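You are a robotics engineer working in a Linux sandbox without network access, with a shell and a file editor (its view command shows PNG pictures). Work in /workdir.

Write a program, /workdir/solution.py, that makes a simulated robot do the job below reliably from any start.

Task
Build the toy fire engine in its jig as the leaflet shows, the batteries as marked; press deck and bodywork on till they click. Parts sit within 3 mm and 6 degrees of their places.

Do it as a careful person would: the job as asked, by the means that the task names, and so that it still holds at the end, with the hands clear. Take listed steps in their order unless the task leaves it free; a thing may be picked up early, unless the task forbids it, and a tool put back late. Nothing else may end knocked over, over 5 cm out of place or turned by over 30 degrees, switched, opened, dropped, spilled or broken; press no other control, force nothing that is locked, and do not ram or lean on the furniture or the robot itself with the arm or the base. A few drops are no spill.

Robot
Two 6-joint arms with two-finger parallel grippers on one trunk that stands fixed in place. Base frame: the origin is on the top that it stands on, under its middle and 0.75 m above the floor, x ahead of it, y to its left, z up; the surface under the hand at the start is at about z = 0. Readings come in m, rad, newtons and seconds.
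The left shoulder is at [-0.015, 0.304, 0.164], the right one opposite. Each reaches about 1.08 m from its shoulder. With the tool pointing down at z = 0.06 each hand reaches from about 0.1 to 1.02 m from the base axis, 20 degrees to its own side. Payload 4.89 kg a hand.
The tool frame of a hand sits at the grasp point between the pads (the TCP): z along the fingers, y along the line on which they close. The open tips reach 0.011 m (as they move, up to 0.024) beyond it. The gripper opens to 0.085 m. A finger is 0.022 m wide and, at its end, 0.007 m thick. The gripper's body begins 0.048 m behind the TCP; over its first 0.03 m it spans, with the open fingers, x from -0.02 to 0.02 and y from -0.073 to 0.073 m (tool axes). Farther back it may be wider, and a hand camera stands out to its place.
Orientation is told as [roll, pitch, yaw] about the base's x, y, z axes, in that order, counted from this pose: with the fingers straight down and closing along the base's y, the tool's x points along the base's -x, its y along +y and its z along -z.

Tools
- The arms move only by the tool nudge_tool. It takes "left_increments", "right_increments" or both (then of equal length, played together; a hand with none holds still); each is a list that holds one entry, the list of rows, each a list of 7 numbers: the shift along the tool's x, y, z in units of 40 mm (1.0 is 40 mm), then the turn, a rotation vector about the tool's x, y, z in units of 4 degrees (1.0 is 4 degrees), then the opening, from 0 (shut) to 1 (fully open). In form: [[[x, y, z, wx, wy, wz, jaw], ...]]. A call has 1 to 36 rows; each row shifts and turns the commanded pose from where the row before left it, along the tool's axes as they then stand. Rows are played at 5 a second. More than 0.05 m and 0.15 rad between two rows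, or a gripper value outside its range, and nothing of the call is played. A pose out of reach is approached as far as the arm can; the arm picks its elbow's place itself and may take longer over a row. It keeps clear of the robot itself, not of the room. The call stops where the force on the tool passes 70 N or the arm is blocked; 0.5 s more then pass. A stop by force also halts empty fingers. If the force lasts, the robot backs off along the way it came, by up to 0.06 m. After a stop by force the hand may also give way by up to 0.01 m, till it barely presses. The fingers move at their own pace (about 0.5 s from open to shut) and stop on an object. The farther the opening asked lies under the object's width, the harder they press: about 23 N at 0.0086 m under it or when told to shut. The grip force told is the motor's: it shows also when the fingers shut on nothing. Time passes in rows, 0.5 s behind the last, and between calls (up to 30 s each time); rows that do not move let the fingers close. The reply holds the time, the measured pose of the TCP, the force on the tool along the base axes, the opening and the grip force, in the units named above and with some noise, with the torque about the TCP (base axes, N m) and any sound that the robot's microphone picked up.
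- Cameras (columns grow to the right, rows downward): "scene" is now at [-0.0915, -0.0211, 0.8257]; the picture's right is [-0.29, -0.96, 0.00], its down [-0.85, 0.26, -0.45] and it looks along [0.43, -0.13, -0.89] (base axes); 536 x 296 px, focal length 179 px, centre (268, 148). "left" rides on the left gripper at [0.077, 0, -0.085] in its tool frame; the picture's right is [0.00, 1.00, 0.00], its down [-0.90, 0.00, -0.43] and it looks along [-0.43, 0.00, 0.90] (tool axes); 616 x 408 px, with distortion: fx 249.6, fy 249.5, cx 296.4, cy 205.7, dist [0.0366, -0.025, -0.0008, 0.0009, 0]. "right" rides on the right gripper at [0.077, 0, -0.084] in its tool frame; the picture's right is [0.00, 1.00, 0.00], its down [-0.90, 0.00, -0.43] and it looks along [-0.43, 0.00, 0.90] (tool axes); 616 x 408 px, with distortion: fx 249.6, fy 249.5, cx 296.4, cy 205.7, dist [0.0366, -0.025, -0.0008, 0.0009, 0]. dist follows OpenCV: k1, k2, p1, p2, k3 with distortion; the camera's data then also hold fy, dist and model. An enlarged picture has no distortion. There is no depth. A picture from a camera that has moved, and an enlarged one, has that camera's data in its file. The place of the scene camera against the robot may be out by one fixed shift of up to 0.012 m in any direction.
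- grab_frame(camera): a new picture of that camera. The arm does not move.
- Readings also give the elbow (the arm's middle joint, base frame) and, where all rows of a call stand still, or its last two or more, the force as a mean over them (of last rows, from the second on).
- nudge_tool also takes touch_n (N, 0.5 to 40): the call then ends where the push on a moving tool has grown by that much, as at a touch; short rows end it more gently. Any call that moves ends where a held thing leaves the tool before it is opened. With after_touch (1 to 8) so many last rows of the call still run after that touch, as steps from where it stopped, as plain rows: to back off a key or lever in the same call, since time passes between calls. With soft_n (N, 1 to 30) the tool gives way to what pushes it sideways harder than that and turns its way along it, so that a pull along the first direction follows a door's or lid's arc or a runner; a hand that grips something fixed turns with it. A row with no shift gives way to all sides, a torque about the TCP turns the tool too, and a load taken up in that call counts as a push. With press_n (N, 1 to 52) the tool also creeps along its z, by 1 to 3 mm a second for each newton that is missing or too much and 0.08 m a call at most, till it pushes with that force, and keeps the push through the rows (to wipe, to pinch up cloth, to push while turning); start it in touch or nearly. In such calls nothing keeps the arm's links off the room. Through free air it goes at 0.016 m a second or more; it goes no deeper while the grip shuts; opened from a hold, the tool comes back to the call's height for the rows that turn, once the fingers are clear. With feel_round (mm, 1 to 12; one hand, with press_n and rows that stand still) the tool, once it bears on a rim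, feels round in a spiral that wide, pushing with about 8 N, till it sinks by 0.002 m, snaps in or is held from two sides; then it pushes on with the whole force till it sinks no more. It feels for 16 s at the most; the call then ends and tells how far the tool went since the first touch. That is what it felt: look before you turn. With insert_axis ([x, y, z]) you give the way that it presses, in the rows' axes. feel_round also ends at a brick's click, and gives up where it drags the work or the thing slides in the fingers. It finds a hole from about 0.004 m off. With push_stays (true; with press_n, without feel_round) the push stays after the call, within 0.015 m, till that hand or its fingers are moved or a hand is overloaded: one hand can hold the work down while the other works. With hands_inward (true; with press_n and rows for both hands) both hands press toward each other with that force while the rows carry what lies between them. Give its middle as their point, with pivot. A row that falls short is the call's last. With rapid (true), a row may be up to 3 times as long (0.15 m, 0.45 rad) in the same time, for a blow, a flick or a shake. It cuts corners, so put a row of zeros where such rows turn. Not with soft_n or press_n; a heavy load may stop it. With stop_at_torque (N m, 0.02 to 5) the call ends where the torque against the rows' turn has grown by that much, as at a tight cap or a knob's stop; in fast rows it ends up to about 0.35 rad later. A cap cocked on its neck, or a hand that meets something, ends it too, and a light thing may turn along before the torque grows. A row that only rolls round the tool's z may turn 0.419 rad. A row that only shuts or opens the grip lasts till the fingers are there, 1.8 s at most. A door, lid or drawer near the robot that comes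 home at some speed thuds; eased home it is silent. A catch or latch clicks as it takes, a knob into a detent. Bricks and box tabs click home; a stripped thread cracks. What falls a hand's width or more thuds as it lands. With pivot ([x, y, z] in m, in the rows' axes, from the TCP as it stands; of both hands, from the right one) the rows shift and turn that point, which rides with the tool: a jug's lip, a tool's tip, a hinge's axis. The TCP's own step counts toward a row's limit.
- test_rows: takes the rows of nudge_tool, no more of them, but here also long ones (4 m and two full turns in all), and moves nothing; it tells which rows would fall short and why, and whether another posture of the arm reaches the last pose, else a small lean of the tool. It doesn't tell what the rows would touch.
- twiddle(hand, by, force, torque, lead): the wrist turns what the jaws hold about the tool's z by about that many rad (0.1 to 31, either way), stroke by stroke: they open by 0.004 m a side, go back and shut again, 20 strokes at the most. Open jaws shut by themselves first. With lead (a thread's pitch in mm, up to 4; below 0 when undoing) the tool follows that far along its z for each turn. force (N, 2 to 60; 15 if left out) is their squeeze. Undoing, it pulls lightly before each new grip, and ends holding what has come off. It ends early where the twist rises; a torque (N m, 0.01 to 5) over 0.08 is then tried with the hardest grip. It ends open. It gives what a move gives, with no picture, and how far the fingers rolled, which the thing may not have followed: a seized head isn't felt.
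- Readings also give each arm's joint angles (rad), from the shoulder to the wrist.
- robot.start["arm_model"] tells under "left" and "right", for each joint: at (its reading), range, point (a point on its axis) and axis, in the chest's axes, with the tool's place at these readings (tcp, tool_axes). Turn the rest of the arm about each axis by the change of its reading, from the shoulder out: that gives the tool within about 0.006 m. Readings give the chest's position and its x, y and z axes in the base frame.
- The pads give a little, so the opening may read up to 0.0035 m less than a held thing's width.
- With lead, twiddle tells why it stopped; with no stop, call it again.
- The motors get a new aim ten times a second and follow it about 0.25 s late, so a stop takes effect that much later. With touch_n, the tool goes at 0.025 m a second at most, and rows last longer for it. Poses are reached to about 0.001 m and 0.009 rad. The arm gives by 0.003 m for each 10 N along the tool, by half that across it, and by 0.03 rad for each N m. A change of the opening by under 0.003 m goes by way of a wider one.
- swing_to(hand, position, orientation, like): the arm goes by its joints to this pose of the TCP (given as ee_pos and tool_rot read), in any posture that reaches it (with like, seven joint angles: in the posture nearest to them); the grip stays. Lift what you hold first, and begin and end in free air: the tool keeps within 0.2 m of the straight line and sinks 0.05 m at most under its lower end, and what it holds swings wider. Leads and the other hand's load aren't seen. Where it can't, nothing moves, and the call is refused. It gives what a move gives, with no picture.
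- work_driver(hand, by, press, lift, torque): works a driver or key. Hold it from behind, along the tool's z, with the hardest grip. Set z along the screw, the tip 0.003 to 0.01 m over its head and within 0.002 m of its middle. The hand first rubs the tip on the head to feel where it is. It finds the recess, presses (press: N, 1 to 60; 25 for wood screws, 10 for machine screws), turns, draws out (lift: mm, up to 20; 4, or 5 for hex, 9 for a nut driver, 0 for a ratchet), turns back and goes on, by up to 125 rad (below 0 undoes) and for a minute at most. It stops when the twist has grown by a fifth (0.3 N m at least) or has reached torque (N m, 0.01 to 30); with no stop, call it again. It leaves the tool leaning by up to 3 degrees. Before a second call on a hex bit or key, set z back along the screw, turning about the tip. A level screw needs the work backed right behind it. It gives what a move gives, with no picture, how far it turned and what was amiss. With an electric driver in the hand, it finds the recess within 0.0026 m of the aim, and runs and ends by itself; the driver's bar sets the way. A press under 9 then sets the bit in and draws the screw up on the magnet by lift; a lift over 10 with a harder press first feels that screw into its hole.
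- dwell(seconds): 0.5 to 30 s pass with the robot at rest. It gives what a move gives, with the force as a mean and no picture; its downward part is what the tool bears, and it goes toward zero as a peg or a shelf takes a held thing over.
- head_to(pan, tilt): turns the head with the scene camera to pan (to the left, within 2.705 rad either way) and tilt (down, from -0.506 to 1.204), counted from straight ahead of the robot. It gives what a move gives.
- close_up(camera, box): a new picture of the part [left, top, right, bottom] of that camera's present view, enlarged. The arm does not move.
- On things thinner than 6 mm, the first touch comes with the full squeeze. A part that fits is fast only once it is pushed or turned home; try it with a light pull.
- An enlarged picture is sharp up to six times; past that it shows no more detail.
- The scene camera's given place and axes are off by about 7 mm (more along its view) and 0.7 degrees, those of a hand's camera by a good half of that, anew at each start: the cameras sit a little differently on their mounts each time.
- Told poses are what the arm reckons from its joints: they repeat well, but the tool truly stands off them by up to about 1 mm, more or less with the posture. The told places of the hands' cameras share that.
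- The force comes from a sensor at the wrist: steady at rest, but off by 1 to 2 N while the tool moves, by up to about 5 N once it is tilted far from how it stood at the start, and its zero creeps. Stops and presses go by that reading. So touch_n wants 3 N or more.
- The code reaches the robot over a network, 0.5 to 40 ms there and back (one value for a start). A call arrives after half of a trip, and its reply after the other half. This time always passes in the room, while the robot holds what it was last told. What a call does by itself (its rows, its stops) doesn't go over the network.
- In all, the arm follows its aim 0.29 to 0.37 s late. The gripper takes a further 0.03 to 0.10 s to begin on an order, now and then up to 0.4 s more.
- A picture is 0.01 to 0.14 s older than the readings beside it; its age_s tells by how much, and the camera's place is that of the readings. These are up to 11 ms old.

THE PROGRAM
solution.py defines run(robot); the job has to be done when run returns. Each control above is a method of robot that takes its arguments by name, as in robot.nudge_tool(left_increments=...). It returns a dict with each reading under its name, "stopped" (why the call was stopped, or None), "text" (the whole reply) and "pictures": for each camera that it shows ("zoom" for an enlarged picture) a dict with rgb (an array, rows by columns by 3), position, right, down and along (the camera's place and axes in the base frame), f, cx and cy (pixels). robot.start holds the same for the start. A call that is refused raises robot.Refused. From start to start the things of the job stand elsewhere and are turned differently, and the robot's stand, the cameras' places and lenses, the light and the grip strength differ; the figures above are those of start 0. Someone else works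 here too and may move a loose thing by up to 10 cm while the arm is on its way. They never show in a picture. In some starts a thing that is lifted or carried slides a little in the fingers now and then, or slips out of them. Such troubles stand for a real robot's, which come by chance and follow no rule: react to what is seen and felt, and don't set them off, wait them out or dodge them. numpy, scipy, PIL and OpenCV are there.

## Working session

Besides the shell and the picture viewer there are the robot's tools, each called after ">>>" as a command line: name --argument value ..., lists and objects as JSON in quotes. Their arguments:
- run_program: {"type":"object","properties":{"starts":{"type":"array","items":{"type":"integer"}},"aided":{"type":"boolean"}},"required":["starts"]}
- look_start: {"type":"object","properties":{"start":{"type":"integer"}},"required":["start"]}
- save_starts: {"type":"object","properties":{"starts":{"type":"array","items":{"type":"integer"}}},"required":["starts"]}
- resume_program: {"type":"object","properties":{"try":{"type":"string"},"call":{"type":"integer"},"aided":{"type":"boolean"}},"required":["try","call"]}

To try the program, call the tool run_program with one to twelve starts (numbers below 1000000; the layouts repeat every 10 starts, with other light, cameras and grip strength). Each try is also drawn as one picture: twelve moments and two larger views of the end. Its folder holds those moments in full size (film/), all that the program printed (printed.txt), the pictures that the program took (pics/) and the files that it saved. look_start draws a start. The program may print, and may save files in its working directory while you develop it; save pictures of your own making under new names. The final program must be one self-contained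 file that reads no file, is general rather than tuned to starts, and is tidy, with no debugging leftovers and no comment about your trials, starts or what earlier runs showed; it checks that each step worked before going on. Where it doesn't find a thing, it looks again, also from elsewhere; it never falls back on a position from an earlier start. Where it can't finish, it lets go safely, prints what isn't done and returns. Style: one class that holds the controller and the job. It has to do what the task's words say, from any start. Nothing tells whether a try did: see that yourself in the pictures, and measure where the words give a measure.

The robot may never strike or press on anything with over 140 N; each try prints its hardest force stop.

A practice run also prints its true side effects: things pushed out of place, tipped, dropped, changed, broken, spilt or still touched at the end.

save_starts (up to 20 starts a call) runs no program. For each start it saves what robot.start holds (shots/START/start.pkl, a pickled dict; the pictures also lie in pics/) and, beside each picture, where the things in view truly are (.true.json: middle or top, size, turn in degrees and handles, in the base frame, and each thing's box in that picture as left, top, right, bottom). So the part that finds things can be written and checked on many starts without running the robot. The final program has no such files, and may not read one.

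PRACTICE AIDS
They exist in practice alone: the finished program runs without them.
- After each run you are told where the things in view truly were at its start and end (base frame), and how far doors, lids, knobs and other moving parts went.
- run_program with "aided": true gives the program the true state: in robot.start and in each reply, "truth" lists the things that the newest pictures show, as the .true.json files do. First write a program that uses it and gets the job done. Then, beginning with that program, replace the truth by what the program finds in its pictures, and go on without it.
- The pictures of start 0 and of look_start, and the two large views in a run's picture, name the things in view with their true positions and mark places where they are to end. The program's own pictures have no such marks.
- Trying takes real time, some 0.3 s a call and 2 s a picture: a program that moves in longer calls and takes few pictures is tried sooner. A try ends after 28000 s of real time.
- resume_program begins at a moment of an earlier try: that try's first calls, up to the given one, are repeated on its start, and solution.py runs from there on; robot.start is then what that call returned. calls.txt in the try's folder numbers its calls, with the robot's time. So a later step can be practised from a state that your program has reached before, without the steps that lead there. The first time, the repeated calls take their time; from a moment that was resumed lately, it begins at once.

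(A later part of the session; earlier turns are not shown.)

```bash
cd /workdir; cat src/e_arm.py
```

```text
# ---------------------------------------------------------------- the robot's build

SIDE = dict(left=1, right=-1)
DOWN = pose(turn=(0, PI, 0))
CAMERA = pose((.0767, 0, -.085), (0, -.445, 0)) @ flat(yaw=PI / 2)
JAW, RELEASE = 85, 5     # the full opening, and by how much more than its width a part is let go (mm)
PAD = 4                  # how far behind the fingertips a part is held (mm)
SHORT = 1.2 * MM         # how far above its place a part may be let go
LIMB = .062              # the room that the arm's links need round their middle lines


def other(hand):
    return 'left' if hand == 'right' else 'right'


def base_of(hand):
    return np.array([.06, .42 * SIDE[hand], 0])


def fingertip(width):
    """How far (mm) the tips reach beyond the TCP at this opening (mm)."""
    return np.sqrt(57 ** 2 - (width / 2 - 5.5) ** 2) - 32.6


@lru_cache(None)
def gripper(width):
    """The hand in its tool frame, at an opening in whole mm."""
    tip, half = fingertip(width), width / 2

    def slab(x, *outline):
        return np.array([(s * x, y, z) for s in (1, -1) for y, z in outline], float)

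    finger = [block(-11, 11, half, half + 7.5, tip - 37.5, tip),
              slab(8, (half + 7, tip - 5), (half + 14.5, tip - 11), (half + 14.5, tip - 45), (half + 7, tip - 45)),
              slab(14, (half + 4, tip - 40), (half + 16, tip - 38), (half + 32, tip - 52), (half + 31, tip - 64),
                   (73, -80), (66, -95), (30, -85)),
              slab(20, (half + 1, tip - 47), (half + 8, tip - 41), (half + 14, tip - 48), (19, -84), (6, -80))]
    body = [block(-20, 20, -22, 22, -78, -52), lathe(0, 0, [(38, -145), (38, -90), (30, -62)], sides=12),
            lathe(0, 0, [(45, -300), (45, -145)], sides=12)]
    return shape((BLACK, [half for solid in finger for half in mirrored(solid, y=True)] + body),
                 (DARK, [block(38, 100, -25, 25, -125, -95)]))


def under_tips(width):
    """What the fingertips have come down on, in the tool frame, at this opening (mm)."""
    tip = fingertip(width)
    return shape((GREY, mirrored(block(-11, 11, width / 2, width / 2 + 7.5, tip, tip + 9), y=True)))


def grips(width, tips, xs=(0,), ys=(0,), yaws=(0,), lean=50, cost=0.):
    """Ways to hold a part, the best first, as the tool's pose in its frame. The fingertips come down to the
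    height tips (mm), and the hand may lean (degrees)."""
    def hold(x, y, yaw, tilt):
        pads = flat(x * MM, y * MM, (tips + PAD * np.cos(tilt) + 11 * abs(np.sin(tilt))) * MM, yaw)
        return pads @ pose(turn=(0, tilt, 0)) @ DOWN @ flat(z=(PAD - fingertip(width)) * MM)

    return [Record(width=width, lean=abs(tilt), hold=hold(x, y, *np.radians([yaw + flip, tilt])),
                   cost=cost + .4 * rank + (tilt / 10) ** 2 * .35 + .4 * bool(tilt))
            for rank, x in enumerate(xs) for y in ys for yaw in yaws for flip in (0, 180)
            for tilt in range(-lean, lean + 1, 10)]


# The grips that leave the fingers room where the part is put on.
GRIPS = dict(
    chassis=grips(56, 1.5, xs=(8, 28, -32, 46, -55)), axle=grips(14, 32.5, ys=(36, -36), lean=0),
    battery=grips(14, 4.3, xs=(0, 3, -3), lean=30), gearbox=grips(25.6, 8, xs=(-5, -25, 8)),
    deck=grips(56, 3, xs=(5, 28, 50)),
    reel=grips(26, 1.5, yaws=(90,)), seat=grips(40, 1.5) + grips(22, 1.5, yaws=(90,), cost=1),
    tank=grips(56, 20, xs=(0, 25, -20)), cab=grips(56, 26),
    turntable=grips(38, 1.5) + grips(38, 1.5, yaws=(45, 90, 135), cost=.4),
    lightbar=grips(14, 1.5, yaws=(90,)) + grips(44, 1.5, cost=.3), ladder=grips(26, 1.5, xs=(-40, -64, -15, 10)))

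# Further ones, to fetch a part out of a tight spot.
SPARE_GRIPS = dict(
    chassis=grips(56, 1.5, xs=(75, -80, 115, -115), cost=3),
    axle=grips(43.4, 15, ys=(36, -36), yaws=(90,), lean=0, cost=1) + grips(11.2, 17, yaws=(90,), lean=0, cost=2),
    battery=grips(14, 5.3, xs=(16, -16), lean=30, cost=1) + grips(50, 3, yaws=(90,), lean=30, cost=2),
    gearbox=grips(25.6, 13, xs=(-5, -45), cost=1) + grips(19.6, 10, xs=(45,), cost=2),
    deck=grips(56, 11, xs=(5, -35, 50, -75, 85, -115, 115), cost=2), reel=grips(26, 10, cost=1),
    seat=grips(40, 7, cost=1) + grips(7, 20, xs=(-7.5,), yaws=(90,), cost=2),
    tank=grips(56, 34, xs=(0, 30, -30, 58, -58), cost=1), cab=grips(62, 30, yaws=(90,), cost=1) + grips(56, 42, cost=1),
    turntable=grips(38, 7, yaws=(0, 45, 90, 135), cost=1), lightbar=grips(14, 7, ys=(0, 14, -14), yaws=(90,), cost=1),
    ladder=grips(26, 5, xs=(-10, 30, -70, 70), cost=2))


def pinches(width, across, *centres, depths=(6, 1, -3), yaws=(0,)):
    """Ways to hold a part between two faces from any side: the pads close along that axis of it, and the tips
    reach so deep beyond one of these points (mm)."""
    axis = dict(x=flat(yaw=PI / 2), y=flat(), z=pose(turn=(PI / 2, 0, 0)))[across]
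    return [Record(width=width, cost=4 + .7 * rank, hold=flat(*np.multiply(centre, MM), np.radians(yaw)) @ axis
                   @ pose(turn=(0, angle, 0)) @ flat(yaw=flip) @ flat(z=(depth - fingertip(width)) * MM))
            for centre in centres for yaw in yaws for angle in np.arange(36) * PI / 18 for flip in (0, PI)
            for rank, depth in enumerate(depths)]


# Those for a part that has fallen over, or that lies out of reach of the others.
PINCHES = dict(
    chassis=pinches(56, 'y', (120, 0, 4), (-120, 0, 4)) + pinches(8.8, 'z', (10, 26, 4.4), (10, -26, 4.4), depths=(5,)),
    axle=(pinches(43.4, 'x', (0, 36, 21.7), (0, -36, 21.7), depths=(6,))
          + pinches(14, 'y', (0, 36, 21.7), (0, -36, 21.7), depths=(-11,))),
    battery=pinches(14, 'y', (0, 0, 7)),
    gearbox=(pinches(25.6, 'y', (-48, 0, 10)) + pinches(19.6, 'y', (48, 0, 10))
             + pinches(21.4, 'z', (0, 5, 10.7), (0, -5, 10.7), depths=(4, 0))),
    deck=pinches(56, 'y', (115, 0, 10), (-115, 0, 10)) + pinches(21, 'z', (0, 18, 10.5), (0, -18, 10.5), depths=(4,)),
    reel=pinches(26, 'y', (0, 0, 9.8)), seat=pinches(40, 'y', (-2, 0, 10)) + pinches(22, 'x', (0, 0, 9)),
    tank=pinches(56, 'y', (50, 0, 22), (-50, 0, 22)) + pinches(44, 'z', (0, 16, 22), (0, -16, 22), depths=(4,)),
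    cab=pinches(56, 'y', (0, 0, 26), depths=(-6,)) + pinches(62, 'x', (0, 0, 22), depths=(-6,)),
    turntable=pinches(38, 'y', (0, 0, 7), yaws=range(0, 180, 20)),
    lightbar=pinches(44, 'y', (0, 0, 7), depths=(3, 0, -2)) + pinches(14, 'x', (0, 0, 7)),
    ladder=pinches(26, 'y', (-72, 0, 6), (72, 0, 6)) + pinches(12, 'z', (-45, 9, 6), (-45, -9, 6), depths=(4, 1)))


def above_mat(tool, *widths):
    return all(moved(tool, gripper(round(width)).corners)[:, 2].min() > .7 * MM for width in widths)


def least_tilt(body, hold, width):
    """A part's pose on the mat, as nearly upright as the hand that holds it so can put it; None if it cannot."""
    axis, lean = np.cross(hold[:3, 2], (0, 0, -1)) + 1e-9, np.arccos(np.clip(-hold[2, 2], -1, 1))
    for steepest in np.radians([70, 60, 50, 40]):
        lie = pose(turn=axis / norm(axis) * max(lean - steepest, 0))
        corner = body.corners[np.argmin(moved(lie, body.corners)[:, 2])]
        lie = shifted(lie, corner * (1, 1, 0) - moved(lie, corner))
        if above_mat(lie @ hold, width, width + RELEASE):
            return lie
    return None


def column(radius, z0, z1, x=0, y=0):
    return lathe(x, y, [(radius, z0), (radius, z1)], sides=16)


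MAST = shape((DARK, [column(54, 0, 100, -5), block(-70, 30, -40, 40, 100, 800)]))
WALL = shape((GREY, [block(730, 800, -1500, 1500, 0, 1500)]))      # the hands never work beyond the bench's back
MAST_AXIS = np.array([[(-.02, 0, 0)], [(-.02, 0, .8)]])
FOOT = shape((DARK, [column(76, 0, 25), column(63, 25, 230)]))
SHOULDER = shape((DARK, [column(62, 0, 210)]))
UPPER_ARM, FOREARM = (shape((GREY, [column(radius, -radius, length + radius)]))
                      for radius, length in ((62, 425), (50, 392)))


def posture(hand, tools):
    """How the arm stands for each of these tool poses, with its elbow up."""
    top = base_of(hand) + (0, 0, .164)
    wrist = tools[:, :3, 3] - .242 * tools[:, :3, 2] - top
    radius = norm(wrist[:, :2], axis=1)
    heading = np.arctan2(wrist[:, 1], wrist[:, 0]) + SIDE[hand] * np.arcsin(np.minimum(.134 / radius, 1))
    ahead = np.column_stack([np.cos(heading), np.sin(heading), 0 * heading])
    across = np.cross((0, 0, 1), ahead)
    link = np.cross(tools[:, :3, 2], across)
    link /= norm(link, axis=1)[:, None]
    out, up = ((wrist - .1 * link) * ahead).sum(1), (wrist - .1 * link)[:, 2]
    span = np.hypot(out, up)
    lift = np.arctan2(up, out) + np.arccos(np.clip((.425 ** 2 - .392 ** 2 + span ** 2) / (.85 * span), -1, 1))
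    elbow = top + .425 * (np.cos(lift)[:, None] * ahead + np.outer(np.sin(lift), (0, 0, 1)))
    inward = -.138 * SIDE[hand] * across
    return Record(heading=heading, radius=radius, span=span, lift=lift, top=top, inward=inward, elbow=elbow,
                  wrist=top + out[:, None] * ahead + np.outer(up, (0, 0, 1)),
                  roll=np.arctan2(-(link * tools[:, :3, 1]).sum(1), -(link * tools[:, :3, 0]).sum(1)))


def to_segment(points, a, b):
    """Distances from the points (n x k x 3) to one segment for each n."""
    a, b = np.broadcast_arrays(a, b)
    way, points = (b - a)[:, None], points - a[:, None]
    along = np.clip((points * way).sum(-1) / (way * way).sum(-1), 0, 1)
    return norm(points - along[..., None] * way, axis=-1)


def arm_allows(hand, tools, width=None, load=None):
    """Whether the arm reaches all the poses and stays off the robot itself, with the hand so far open (mm) and
    with these points (tool frame) as its load."""
    tools = np.array(tools)
    arm = posture(hand, tools)
    if not ((arm.radius > .16) & (arm.span > .155) & (arm.span < .8) & (arm.lift < 3.1)
            & (np.abs(arm.roll) < 2.98) & (np.abs(arm.heading) < 2.9)).all():
        return False
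    if width is None:
        return True
    shoulder, points = arm.top + arm.inward, gripper(round(width)).outline[::7]
    own, mast = [(base_of(hand)[None], arm.top), (arm.top, shoulder), (shoulder, arm.elbow + arm.inward)], MAST_AXIS
    tests = [(points, .09, own), (points, .091, [mast]), (CAMERA[None, :3, 3], .1, [(arm.elbow, arm.wrist)]),
             *([] if load is None else [(load[::3], .074, own)])]
    return all(to_segment(swept(tools, points).reshape(len(tools), -1, 3), *link).min() > room
               for points, room, links in tests for link in links)


def limbs_clear(hand, tools, scene):
    """Whether the arm's links and the rim of its shoulder stay off the bench and the scene at these tool poses."""
    tools = np.array(tools)
    arm = posture(hand, tools)
    chain = [arm.top + 1.15 * arm.inward, arm.elbow + arm.inward, arm.elbow, arm.wrist, arm.wrist + arm.inward,
             tools[:, :3, 3] - .242 * tools[:, :3, 2]]
    points = np.concatenate([np.linspace(a, b, 7).reshape(-1, 3) for a, b in zip(chain, chain[1:])])
    rim = np.concatenate([arm.top + 1.42 * arm.inward + np.cross(arm.inward, (0, 0, .326 * np.sin(angle)))
                          - (0, 0, .045 * np.cos(angle)) for angle in np.linspace(-1.2, 1.2, 9)])
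    return points[:, 2].min() > LIMB and gap(points, scene, LIMB) >= LIMB and gap(rim, scene, .02) >= .02


def laid_along(a, b):
    """A pose at a whose z axis points at b."""
    way = (b - a) / norm(b - a)
    axis = np.cross((0, 0, 1), way) + 1e-9
    return pose(a, axis / norm(axis) * np.arccos(way[2]))


def arm_scene(hand, tool, width):
    """The whole arm as a scene of (shape, pose)."""
    arm = posture(hand, tool[None])
    inward, elbow = arm.inward[0], arm.elbow[0]
    return [(FOOT, pose(base_of(hand))), (SHOULDER, laid_along(arm.top, arm.top + inward)),
            (UPPER_ARM, laid_along(arm.top + inward, elbow + inward)), (FOREARM, laid_along(elbow, arm.wrist[0])),
            (gripper(round(width)), tool)]


def aside(hand, bearing):
    """A pose for the idle hand, high up and so far round its base to the outer side."""
    return pose(base_of(hand)) @ flat(yaw=bearing * SIDE[hand]) @ flat(.42, 0, .36) @ DOWN


def viewpoint(target, distance, yaw, slant=0., toward=0.):
    """The tool's pose whose camera looks at the target, its sight slanted from the vertical to the heading toward."""
    tilt = pose(turn=(slant * np.sin(toward), -slant * np.cos(toward), 0))
    return pose(target) @ tilt @ flat(z=distance, yaw=yaw + PI / 2) @ pose(turn=(PI, 0, 0)) @ inv(CAMERA)


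# ---------------------------------------------------------------- paths (lists of tool poses, one for each row)

def line(a, b, step=.04, turn=.13):
    """The poses after a, up to b."""
    count = int(max(norm((b - a)[:3, 3]) / step, norm(turn_of(inv(a) @ b)) / turn)) + 1
    return [between(a, b, (k + 1) / count) for k in range(count)]


def leg(a, b):
    return line(a, b, .03) if norm(a - b) > 1e-4 else []


def raised(tool, height):
    return shifted(tool, (0, 0, height))


def backed(tool, height):
    """The tool drawn up by this height, in the plane of its pads."""
    way = (0, 0, 1) - tool[2, 1] * tool[:3, 1]
    return shifted(tool, way * height / max(way[2], .5))


def swing(hand, a, b, radius):
    """From a to b, straight where that keeps the radius from the arm's base, and never rolling through its stop."""
    base, arm = base_of(hand), posture(hand, np.array([a, b]))
    ends = np.array([a[:3, 3], b[:3, 3]]) - base
    bearing, far = np.arctan2(ends[:, 1], ends[:, 0]), norm(ends[:, :2], axis=1)
    yaw = arm.heading + arm.roll + wrap(np.array([yaw_of(a), yaw_of(b)]) - arm.heading - arm.roll)
    tilts = [flat(yaw=-turn) @ shifted(end, -end[:3, 3]) for turn, end in zip(yaw, (a, b))]
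    u = np.linspace(0, 1, 400)
    arc = min(abs(bearing[1] - bearing[0]), 2.8) / PI
    chord = np.sinc(arc) / ((1 - u) * np.sinc((1 - u) * arc) / far[0] + u * np.sinc(u * arc) / far[1])
    angle = np.interp(u, (0, 1), bearing)
    xy = np.maximum(chord, radius)[:, None] * np.column_stack([np.cos(angle), np.sin(angle)])
    bend = turn_of(inv(tilts[0]) @ tilts[1])
    effort = np.maximum(np.hypot(norm(np.diff(xy, axis=0), axis=1), (ends[1, 2] - ends[0, 2]) / 399) / .044,
                        (abs(yaw[1] - yaw[0]) + norm(bend)) / 399 / .135)
    effort = np.concatenate([[0], np.cumsum(effort + 1e-9)])
    path = [flat(np.interp(v, u, xy[:, 0]) + base[0], np.interp(v, u, xy[:, 1]) + base[1],
                 np.interp(v, (0, 1), ends[:, 2]), np.interp(v, (0, 1), yaw)) @ tilts[0] @ pose(turn=bend * v)
            for v in np.interp(np.linspace(0, effort[-1], int(effort[-1]) + 2), effort, u)]
    return leg(a, path[0]) + path[1:] + leg(path[-1], b)


def swept(tools, points):
    tools = np.array(tools)
    return (points @ tools[:, :3, :3].transpose(0, 2, 1) + tools[:, None, :3, 3]).reshape(-1, 3)


def shaft_gap(tool, width, height, scene):
    """The room round the hand as it comes down to this pose from that height above it."""
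    points = gripper(round(width)).outline
    least = gap(moved(tool, points), scene, 6 * MM)
    return least and gap(swept([backed(tool, z) for z in np.arange(0, height, .008) + .008], points), scene, least)


def route(hand, start, goal, scene, width, load=None, sag=0.):
    """A path up, over and down that keeps the hand, so far open (mm), and the points of its load (tool frame),
    which may sag so far, clear of the scene; None if there is none."""
    points = gripper(round(width)).outline
    points = points if load is None else np.concatenate([points, load, load - sag * goal[2, :3]])
    below = max(tool[2, 3] - moved(tool, points)[:, 2].min() for tool in (start, goal))
    for margin, height in itertools.product((10 * MM, 3 * MM), (.07, .1, .135, .2)):
        a, b = (raised(tool, max(height + below - tool[2, 3], 0)) for tool in (start, goal))
        for radius, front in ((0, 0), (.27, 0), (.33, 0), (0, .23), (.39, 0), (.33, .23)):
            c, d = (shifted(tool, (max(front - tool[0, 3], 0) * (front and abs(tool[1, 3]) < .3), 0, 0))
                    for tool in (a, b))
            up, over, down = leg(start, a), leg(a, c) + swing(hand, c, d, radius) + leg(d, b), leg(b, goal)
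            checked = up[1:] + over + down
            if not (arm_allows(hand, checked, width, load) and limbs_clear(hand, checked, scene)):
                continue
            halves = [shifted(q, (p - q)[:3, 3] / 2) for p, q in zip([a, *over], over)]
            if gap(swept(over + halves, points), scene, margin) >= margin:
                return up + up[-1:] + over + (over[-1:] + down if down else [])
    return None
```

```bash
cd /workdir; cat src/f_job.py
```

```text
def loose_part(kind, place, sure=False):
    """A part that is not yet put on. sure: its front is told from its back; barred lists the (hand, tool pose)
    with which it could not be taken."""
    return Record(kind=kind, pose=place, sure=sure, barred=[])


def fallen_over(part):
    return part.pose[2, 2] < .8


def take_of(plan):
    """The tool's pose at which a plan grips its part."""
    return plan.part.pose @ plan.alike @ plan.hold


def sway_of(kind):
    """How far a long part may tip in the fingers (rad)."""
    return .2 * (np.ptp(SHAPES[kind].corners[:, 0]) > .1)


def sag_of(kind):
    """How far a part may come to hang below where it is meant to, by sliding and tipping in the fingers."""
    return 14 * MM + .8 * sway_of(kind) * np.ptp(SHAPES[kind].corners[:, 0]) / 2


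def load_of(plan):
    """The outline of a plan's part in the frame of the tool that holds it."""
    return moved(inv(plan.hold), SHAPES[plan.part.kind].outline)


# ---------------------------------------------------------------- the controller and the job

class FireEngineBuilder:
    """Finds the jig and the parts with the hand cameras and puts the parts on in the leaflet's order."""

    def __init__(self, robot):
        self.robot, self.now = robot, robot.start
        self.lens = robot.start.get('pictures')
        self.aim = {hand: self.tool(hand) for hand in SIDE}     # the pose asked for
        self.jaw = {hand: JAW for hand in SIDE}                 # the opening asked for (mm)
        self.snaps = self.pops = 0                              # joints heard to click home, and to come apart
        self.clicked = set()                                    # the parts that have clicked under a push
        self.mount = {}                                         # each calibrated camera's error on its mount
        self.active = None                                      # the hand that is not parked
        self.jig = None
        self.built = {'jig': Record(kind='jig', pose=flat())}   # poses in the jig's frame
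        self.loose = []                                         # parts on the bench, poses in the base frame
        self.fixed = shape((GREY, [block(530, 800, -1500, 1500, 0, 270)]))      # all else on the bench
        self.vacant = np.zeros(BENCH_CELLS, bool)               # the cells seen to be free of that
        self.bumps = []                                         # what the fingers met on their way to this part
        self.plus_forward = {}                                  # how the battery bays are marked
        self.step = STEPS[0]

    # ------------------------------------------------------------ moving

    def call(self, name, **arguments):
        reply = getattr(self.robot, name)(**arguments)
        if 'left_ee_pos' in reply:
            self.now = reply
        heard = ' '.join(told for told in reply['text'].splitlines() if told.startswith('heard'))
        self.snaps += heard.count('snap')
        self.pops += heard.count('pop')
        return reply

    def tool(self, hand):
        roll, pitch, yaw = self.now[hand + '_tool_rot']
        return flat(*self.now[hand + '_ee_pos'], yaw) @ pose(turn=(0, pitch, 0)) @ pose(turn=(roll, 0, 0)) @ DOWN

    def width(self, hand):
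        return self.now[hand + '_grip_width'] / MM

    def rows(self, hand, path):
        steps = [inv(a) @ b for a, b in zip([self.aim[hand], *path], path)]
        return [[*map(float, (*s[:3, 3] / .04, *turn_of(s) / np.radians(4))), self.jaw[hand] / JAW] for s in steps]

    def play(self, hand, path, still=0, **options):
        """Runs a path and then rests for so many rows; tells why it stopped short, or None."""
        rows, stopped = self.rows(hand, path + path[-1:] * still), None
        for first in range(0, len(rows), 36):
            stopped = stopped or self.call('nudge_tool', **{hand + '_increments': [rows[first:first + 36]]},
                                           **options)['stopped']
        astray = norm((self.tool(hand) - path[-1])[:3, 3]) > (2 if still else 8) * MM
        self.aim[hand] = between(path[-1], self.tool(hand), 1 if stopped or astray else .35 * bool(still))
        return stopped

    def move(self, hand, goal, step=.03, **options):
        return self.play(hand, line(self.aim[hand], goal, step), **options)

    def set_jaw(self, hand, width):
        self.jaw[hand] = float(np.clip(width, 0, JAW))
        self.play(hand, [self.aim[hand]])

    def reaches(self, hand, path):
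        """Asks the robot whether the arm can follow the path."""
        every = len(path) // 34 + 1
        try:
            reply = self.call('test_rows', **{hand + '_increments': [self.rows(hand, path[::-every][::-1])]})
        except self.robot.Refused:
            return True
        return not any('fall short' in key for key in reply)

    def travel(self, hand, goal, opening=JAW, still=2):
        """Takes the empty hand to a pose in free air, the other one parked; tells whether it got there. Where it
        meets something, it returns the way it came."""
        self.take_turn(hand)
        start = self.aim[hand]
        path = route(hand, start, goal, self.room(hand), max(opening, self.width(hand)))
        if path is None or not self.reaches(hand, path):
            return False
        self.jaw[hand] = min(opening, JAW)
        stopped = self.play(hand, path, still)
        if stopped:
            back = [start, *path][np.argmin([norm(tool - self.aim[hand]) for tool in path])::-1]
            self.play(hand, line(self.aim[hand], back[0]) + back)
        return not stopped

    def take_turn(self, hand):
        """Gets the other hand out of the way."""
        idle = other(hand)
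        start, goal = self.aim[idle], self.parking(idle)
        if norm(start[:3, 3] - goal[:3, 3]) > .02:
            room = self.bench() + arm_scene(hand, self.tool(hand), JAW)
            high = raised(start, max(goal[2, 3] - start[2, 3], 0))
            self.play(idle, route(idle, start, goal, room, JAW) or line(start, high) + swing(idle, high, goal, .33))
        self.active = hand

    def parking(self, hand):
        """Behind the bench, unless this step leaves the engine in the way of the shoulder as it turns."""
        if self.jig is None:
            return aside(hand, 1.2)
        engine = self.assembly() + [(SHAPES[self.step.kind], self.seat_of(self.step))]
        free = limbs_clear(hand, [aside(hand, bearing) for bearing in np.arange(.3, 2.4, .1)], engine)
        return aside(hand, 2.4 if free else .35)

    def hands_for(self, point):
        """The hands, the one that suits this spot first."""
        return sorted(SIDE, key=lambda hand: abs(base_of(hand)[1] - point[1]) - .5 * (hand == self.active))

    # ------------------------------------------------------------ what stands where

    def assembly(self, jig=None):
        jig = self.jig if jig is None else jig
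        return [] if jig is None else [(SHAPES[part.kind], jig @ part.pose) for part in self.built.values()]

    def things(self, without=None):
        return self.assembly() + [(SHAPES[part.kind], part.pose) for part in self.loose if part is not without]

    def bench(self, without=None):
        return [*self.things(without), *self.bumps, *[(body, flat()) for body in (self.fixed, WALL, MAST)],
                *[(FOOT, pose(base_of(hand))) for hand in SIDE]]

    def room(self, hand, without=None):
        """All that this hand has to keep clear of."""
        return self.bench(without) + arm_scene(other(hand), self.parking(other(hand)), JAW)

    def zone(self):
        """The cells of the bench that belong to this job."""
        near = True if self.jig is None else np.abs(BENCH[..., 1] - self.jig[1, 3]) < .62
        return (BENCH[..., 0] < .64) & near

    def lying(self, kind):
        return [part for part in self.loose if part.kind == kind]

    def missing(self, kind):
        """How many parts of a kind are neither put on nor known to lie somewhere."""
        return sum(step.kind == kind and step.name not in self.built for step in STEPS) - len(self.lying(kind))

    def forget(self, part):
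        self.loose = [rest for rest in self.loose if rest is not part]

    def seat_of(self, step, jig=None):
        turn = PI * (step.kind == 'battery' and not self.plus_forward.get(step.name))
        return (self.jig if jig is None else jig) @ self.built[step.on].pose @ step.seat @ flat(yaw=turn)

    def at_turn(self, step):
        """A copy of the builder that sees the bench as it will be when this step comes."""
        later, index = copy(self), STEPS.index(step)
        later.built, later.step = dict(self.built), step
        for earlier in STEPS[:index]:
            later.built.setdefault(earlier.name, Record(kind=earlier.kind, pose=later.seat_of(earlier, flat())))
        later.loose = [part for part in self.loose if any(part.kind == rest.kind for rest in STEPS[index:])]
        return later

    # ------------------------------------------------------------ looking

    def frame(self, hand):
        """A whole picture of the hand's camera, sorted by hues."""
        picture = self.call('grab_frame', camera=hand)['pictures'][hand]
        robot = [link for arm in SIDE for link in arm_scene(arm, self.tool(arm), self.width(arm))] + [(MAST, flat())]
        view = as_view(picture, self.mount.get(hand, flat()), robot)
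        view.shares = hue_shares(view)
        return view

    def close_up(self, hand, points, border=25 * MM):
        """An enlarged picture of these points and what is round them."""
        whole = self.lens[hand]
        size, mount = np.array(whole['rgb'].shape[1::-1]), self.mount.get(hand, flat())
        lens = Record(camera=self.tool(hand) @ CAMERA @ mount, f=whole['f'], centre=(whole['cx'], whole['cy']))
        pixels = np.clip(project(lens, points), 0, size)
        margin = border * lens.f / norm(points.mean(0) - lens.camera[:3, 3])
        half = size / 2 * np.clip(((np.ptp(pixels, axis=0) + 2 * margin) / size).max(), 1 / 6, .98)
        middle = np.clip((pixels.min(0) + pixels.max(0)) / 2, half, size - half)
        picture = self.call('close_up', camera=hand, box=[*map(float, (*middle - half, *middle + half))])
        return as_view(picture['pictures']['zoom'], mount, [(gripper(round(self.width(hand))), self.tool(hand))])

    def overlook(self, x, y, height=.47):
        """A picture from above a spot, by the hand at work if it can get there; [] if neither can."""
        for hand, slant in itertools.product(self.hands_for((x, y)), (0, .3, -.3, -.6)):
            toward = np.arctan2(y - base_of(hand)[1], x - base_of(hand)[0])
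            goal = viewpoint((x, y, 0), height, 0, slant, toward)
            if arm_allows(hand, [goal], JAW) and (self.jig is None or self.calibrate(hand)) and self.travel(hand, goal):
                return [self.frame(hand)]
        return []

    def look_round(self, points, count):
        """Enlarged pictures of these points from up to so many sides."""
        middle, views, sides = (points.min(0) + points.max(0)) / 2, [], []
        distance = max(.2, .9 * np.ptp(points, axis=0).max())
        for hand in self.hands_for(middle):
            goals = [(toward, far, viewpoint(middle, distance + far, yaw_of(self.aim[hand]) + turn, .4, toward))
                     for far in (0, .08, .2) for turn in (0, 1.5, -1.5, PI) for toward in np.arange(8) * PI / 4]
            while goals and len(views) < count:
                goals.sort(key=lambda entry: -norm(entry[2] - self.aim[hand]) - 20 * entry[1])
                toward, _, goal = goals.pop()
                if (all(abs(wrap(toward - side)) > 1.5 for side in sides) and arm_allows(hand, [goal], JAW + 20)
                        and self.calibrate(hand) and self.travel(hand, goal)):
                    views.append(self.close_up(hand, points))
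                    sides.append(toward)
            if len(views) > 1:
                break
        return views

    def identify(self, views, kind, count):
        """The poses of up to count things of a kind that lie as they were laid out, besides the known ones."""
        body, known, zone = SHAPES[kind], self.things(), self.zone()
        hints = [(score * share_in_sight(view, body, place), place, view) for view in views
                 for score, place in candidates(view, kind, known, zone)]
        tried, found, chosen = [], [], []
        for score, place, view in sorted(hints, key=lambda hint: -hint[0]):
            if len(tried) < 2 + 3 * count and sum(norm(place[:2, 3] - xy) < .025 for xy in tried) < 2:
                tried.append(place[:2, 3])
                place, quality = recognise(view, kind, place, known)
                found.append((score + 2 * quality, quality, place))
        for _, quality, place in sorted(found, key=lambda entry: -entry[0]):
            if quality > .3 and all(norm(place[:2, 3] - taken[:2, 3]) > .022 for taken in chosen):
                chosen.append(place)
        return chosen[:count]

    def search_for(self, kind, views, hints=()):
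        """Finds one more part of a kind, however it lies, or near one of these poses; tells whether it did."""
        body, known = SHAPES[kind], self.things()
        tall = [(Record(solids=[solid for solid in self.fixed.solids if solid.corners[:, 2].max() > .1]), flat())]
        views = [masked(view, tall) for view in views]
        guesses = [place for score, place in locate(views, kind, known, self.zone() & ~footprint(tall)) if score > .1]
        guesses = [settle(views, kind, place, known, (3, 2, 1)) for place in (*guesses, *hints)]
        guesses += [(place, 1.) for place in self.identify(views, kind, 1)]
        guesses = [place for place, _ in sorted(guesses, key=lambda guess: -guess[1])]
        for _ in range(2):
            if not guesses:
                break
            here = [norm(middle_of(body, place) - middle_of(body, guesses[0])) < .04 for place in guesses]
            self.loose.append(loose_part(kind, guesses[0]))
            close = self.look_round(moved(guesses[0], body.corners), 3)
            self.loose.pop()
            place, quality = best_fit(close, kind, itertools.compress(guesses, here), known)
            if quality > .3:
                self.loose.append(loose_part(kind, tidied(kind, place), sure=True))
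                return True
            guesses = [place for place, tried in zip(guesses, here) if not tried]
        return False

    def find_jig(self):
        for y in (-.3, .2, -.7, -.05, .5, -.5):
            for place in self.identify(self.overlook(.33, y), 'jig', 2):
                self.jig = place
                if self.calibrate(min(SIDE, key=lambda hand: norm(base_of(hand) - place[:3, 3]))):
                    return True
                self.jig = None
        return False

    def calibrate(self, hand):
        """Finds the camera's error on its mount from the jig, seen from several sides; the first hand also fixes
        the jig's place and tells its front from its back."""
        if hand in self.mount:
            return True
        body, middle, first = joined(self.assembly(flat())), self.jig[:3, 3], not self.mount
        toward, seen, lead = np.arctan2(*(middle - base_of(hand))[1::-1]), [], 0
        for shift, yaw, lean in ((.1, 0, 0), (-.1, 0, 0), (0, 0, .45), (0, 1.45, 0), (0, -1.45, 0)):
            goals = [viewpoint(middle + (0, shift, 0), distance, yaw, slant + lean, toward)
                     for distance, slant in ((.28, 0), (.3, -.25), (.3, .3), (.36, .55), (.45, .75), (.55, .85))]
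            if not any(arm_allows(hand, [goal], JAW) and self.travel(hand, goal, still=3) for goal in goals):
                continue
            view = self.close_up(hand, moved(self.jig, body.corners))
            fits = [fit([view], body, search(view, body, self.jig @ flat(yaw=turn), (.018, .018, 0, 0, 0, .04)),
                        (.01, .01, .01, .02, .02, .03), pixels=(2, 1, .5)) for turn in (0, PI)[:1 + first]]
            place, quality = fits[0]
            if quality > (.42 if first else .33) and abs(place[2, 3]) < 25 * MM:
                seen.append((view.told, inv(view.told) @ place))
                lead += quality - fits[-1][1]
                self.jig = flat(*place[:2, 3], 0, yaw_of(place)) if first else self.jig
            elif first and not seen and lean:
                return False
        if len(seen) < 2:
            return False
        self.mount[hand], jig = solve_mount(seen, self.jig, .1 if first else .001)
        self.jig = jig @ flat(yaw=PI * (lead < 0)) if first else self.jig
        return True

    def sweep(self, x, shift):
        """Pictures of the whole bench from above."""
        ys = self.jig[1, 3] + shift + np.linspace(-.48, .48, 5)
        return [view for y in (ys if self.active == 'right' else ys[::-1]) for view in self.overlook(x, y)]

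    def survey(self):
        """Finds all parts that are still to be put on, and what else stands on the bench."""
        self.loose, self.bumps, views = [], [], []
        for x, shift in ((.38, 0), (.25, .08)):
            views += self.sweep(x, shift)
            for kind in filter(self.missing, list(LOOKS)[1:]):
                self.loose += [loose_part(kind, place) for place in self.identify(views, kind, self.missing(kind))]
            self.fixed, self.vacant = fixtures(views, self.things(), self.zone())
            if not any(map(self.missing, LOOKS)):
                return
        for kind in LOOKS:
            all(self.search_for(kind, views) for _ in range(self.missing(kind)))
        self.fixed, self.vacant = fixtures(views, self.things(), self.zone())

    def find_again(self, part):
        """Looks for a part round where it was last, and then all over the bench."""
        self.forget(part)
        x, y, _ = middle_of(SHAPES[part.kind], part.pose)
        views = [view for dx, dy in ((0, -.1), (-.09, 0), (0, .1)) for view in self.overlook(x + dx, y + dy, .38)]
        if (views and self.search_for(part.kind, views, [part.pose])
                or self.search_for(part.kind, views + self.sweep(.33, 0))):
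            if norm((self.loose[-1].pose - part.pose)[:3, 3]) < 3 * MM:
                self.loose[-1].barred = part.barred
            else:
                self.bumps = []

    # ------------------------------------------------------------ planning

    def takes(self, part, choice):
        """Those of these grips with which an arm reaches the part as it lies."""
        top, found = moved(part.pose, SHAPES[part.kind].corners)[:, 2].max(), []
        for hand, (alike, cost), grip in itertools.product(SIDE, ALIKE.get(part.kind, [(flat(), 0)]), choice):
            take = part.pose @ alike @ grip.hold
            if (take[2, 2] > -.32 or abs(take[2, 1]) > .55 or not above_mat(take, grip.width)
                    or any(hand == used and norm(take - tool) < .1 for used, tool in part.barred)):
                continue
            rise = max(.07, top + .025) - moved(take, gripper(round(grip.width)).corners)[:, 2].min()
            if arm_allows(hand, [take, backed(take, rise)]):
                cost += (grip.cost + 1.5 * (hand != self.active) + 1.5 * (hand not in self.mount)
                         + 2 * (1 + take[2, 2]) + 8 * take[2, 1] ** 2)
                found += [Record(part=part, hand=hand, alike=alike, hold=grip.hold, width=grip.width, rise=rise,
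                                 opening=grip.width + spare, cost=cost + extra, room=None, lie=flat())
                          for spare, extra in ((16, 0), (7, .6))]
        return found

    def plan(self, takes, goal, entry):
        """The best of these grips for taking the part to the goal, or None."""
        choice, best, dead_ends = [], None, []
        for plan in takes:
            put = goal @ plan.lie @ plan.hold
            tools = np.array([take_of(plan), put, raised(put, entry + .03)])
            if plan.room != 0 and arm_allows(plan.hand, tools):
                arm = posture(plan.hand, tools)
                choice.append((plan.cost + .15 * abs(arm.roll[0] - arm.roll[1]) + .1 * np.abs(arm.roll[:2]).sum()
                               + 10 * max(arm.span.max() - .72, 0) + 20 * max(.19 - arm.span.min(), 0)
                               + 4 * (1 + put[2, 2]) ** 2, plan))
        for cost, plan in sorted(choice, key=lambda entry: entry[0]):
            if best and cost >= best.cost:
                break
            if (plan.hand, id(plan.hold), id(plan.alike)) in dead_ends:
                continue
            plan.room = self.pick_room(plan) if plan.room is None else plan.room
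            cost += (6 * MM - plan.room) / (3 * MM)
            if plan.room and not (best and cost >= best.cost):
                whole = Record(**dict(vars(plan), cost=cost, goal=goal @ plan.lie, entry=entry))
                if self.fits_goal(whole) and self.carry_path(whole, take_of(plan)):
                    best = whole
                else:
                    dead_ends.append((plan.hand, id(plan.hold), id(plan.alike)))
        return best

    def pick_room(self, plan):
        """The least room that the hand has while it comes down on the part and shuts; 0 where it is too little."""
        take, room = take_of(plan), self.room(plan.hand, plan.part)
        tools = [take, backed(take, plan.rise)]
        if (not all(arm_allows(plan.hand, tools, width) for width in (plan.opening, plan.width))
                or not limbs_clear(plan.hand, tools, room)
                or shaft_gap(take, plan.opening, .03, [(SHAPES[plan.part.kind], plan.part.pose)]) < 2 * MM):
            return 0
        least = min(shaft_gap(take, plan.opening, plan.rise, room), shaft_gap(take, plan.width, .03, room))
        return least if least > 1.2 * MM else 0

    def fits_goal(self, plan):
        """Whether the hand has room to bring the part down to its goal and to let go."""
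        put, room, opening = plan.goal @ plan.hold, self.room(plan.hand, plan.part), plan.width + RELEASE
        return (arm_allows(plan.hand, [put], opening, load_of(plan)) and limbs_clear(plan.hand, [put], room)
                and shaft_gap(raised(put, SHORT), opening, plan.entry + .03, room) > .4 * MM)

    def carry_path(self, plan, start):
        """The way of the held part from this pose of the tool to above its goal, or None."""
        sag = sag_of(plan.part.kind)
        return route(plan.hand, start, raised(plan.goal @ plan.hold, plan.entry + sag),
                     self.room(plan.hand, plan.part), plan.width, load_of(plan), sag)

    def direct_plan(self, part):
        """The best way of the part to its place in the present step, or None."""
        choice = [grip for grip in GRIPS[part.kind] if grip.lean <= 30 and not fallen_over(part)]
        return self.plan(self.takes(part, choice), self.seat_of(self.step), self.step.entry)

    def free_spots(self, part):
        """Poses on bare mat with room all round for the part, those that suit the arm nearest to the jig first."""
        free = self.vacant & self.zone() & (np.abs(BENCH[..., 0] - .28) < .22) & ~footprint(self.bench(part))
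        room = cv2.distanceTransform(free.astype(np.uint8), cv2.DIST_L2, 3) * CELL
        base, grid = min(map(base_of, SIDE), key=lambda base: norm(base - self.jig[:3, 3])), BENCH[::8, ::8]
        grid, spots = grid[free[::8, ::8]], []
        for yaw in np.arange(12) * PI / 6:
            outline = moved(flat(yaw=yaw), SHAPES[part.kind].outline[::3])[:, :2]
            least = sampled(room, (grid[:, None] + outline - BENCH_CORNER)[..., ::-1] / CELL).min(1)
            spots += [(4 * max(abs(norm(xy - base[:2]) - .38) - .07, 0) + norm(xy - part.pose[:2, 3])
                       + .05 * abs(wrap(yaw - yaw_of(part.pose))) + 20 * max(.03 - margin, 0), flat(*xy, 0, yaw))
                      for xy, margin in zip(grid, least) if margin > .012]
        return [spot for _, spot in sorted(spots, key=lambda entry: entry[0])]

    def relay_plan(self, part, step):
        """A way to set the part down on a spot from which it can go straight to its place in that step, or None.
        One that has fallen over is set down upright, or else so that it tips back toward that."""
        kind, later, tried = part.kind, self.at_turn(step), []
        takes = self.takes(part, PINCHES[kind] + ([] if fallen_over(part) else GRIPS[kind] + SPARE_GRIPS[kind]))
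        for plan in takes:
            plan.lie = least_tilt(SHAPES[kind], plan.hold, plan.width)
            plan.cost += np.inf if plan.lie is None else 12 * norm(turn_of(plan.lie))
        takes = sorted((plan for plan in takes if plan.lie is not None), key=lambda plan: plan.cost)
        takes = list(itertools.islice(filter(self.pick_room, takes), 80))
        later.forget(part)
        for spot in self.free_spots(part) if takes else ():
            if len(tried) < 40 and all(norm((spot - old)[:2, 3]) > .07 or norm(spot - old) > 1.2 for old in tried):
                tried.append(spot)
                plan = later.direct_plan(loose_part(kind, spot)) and self.plan(takes, spot, 0)
                if plan:
                    return plan
        return None
```

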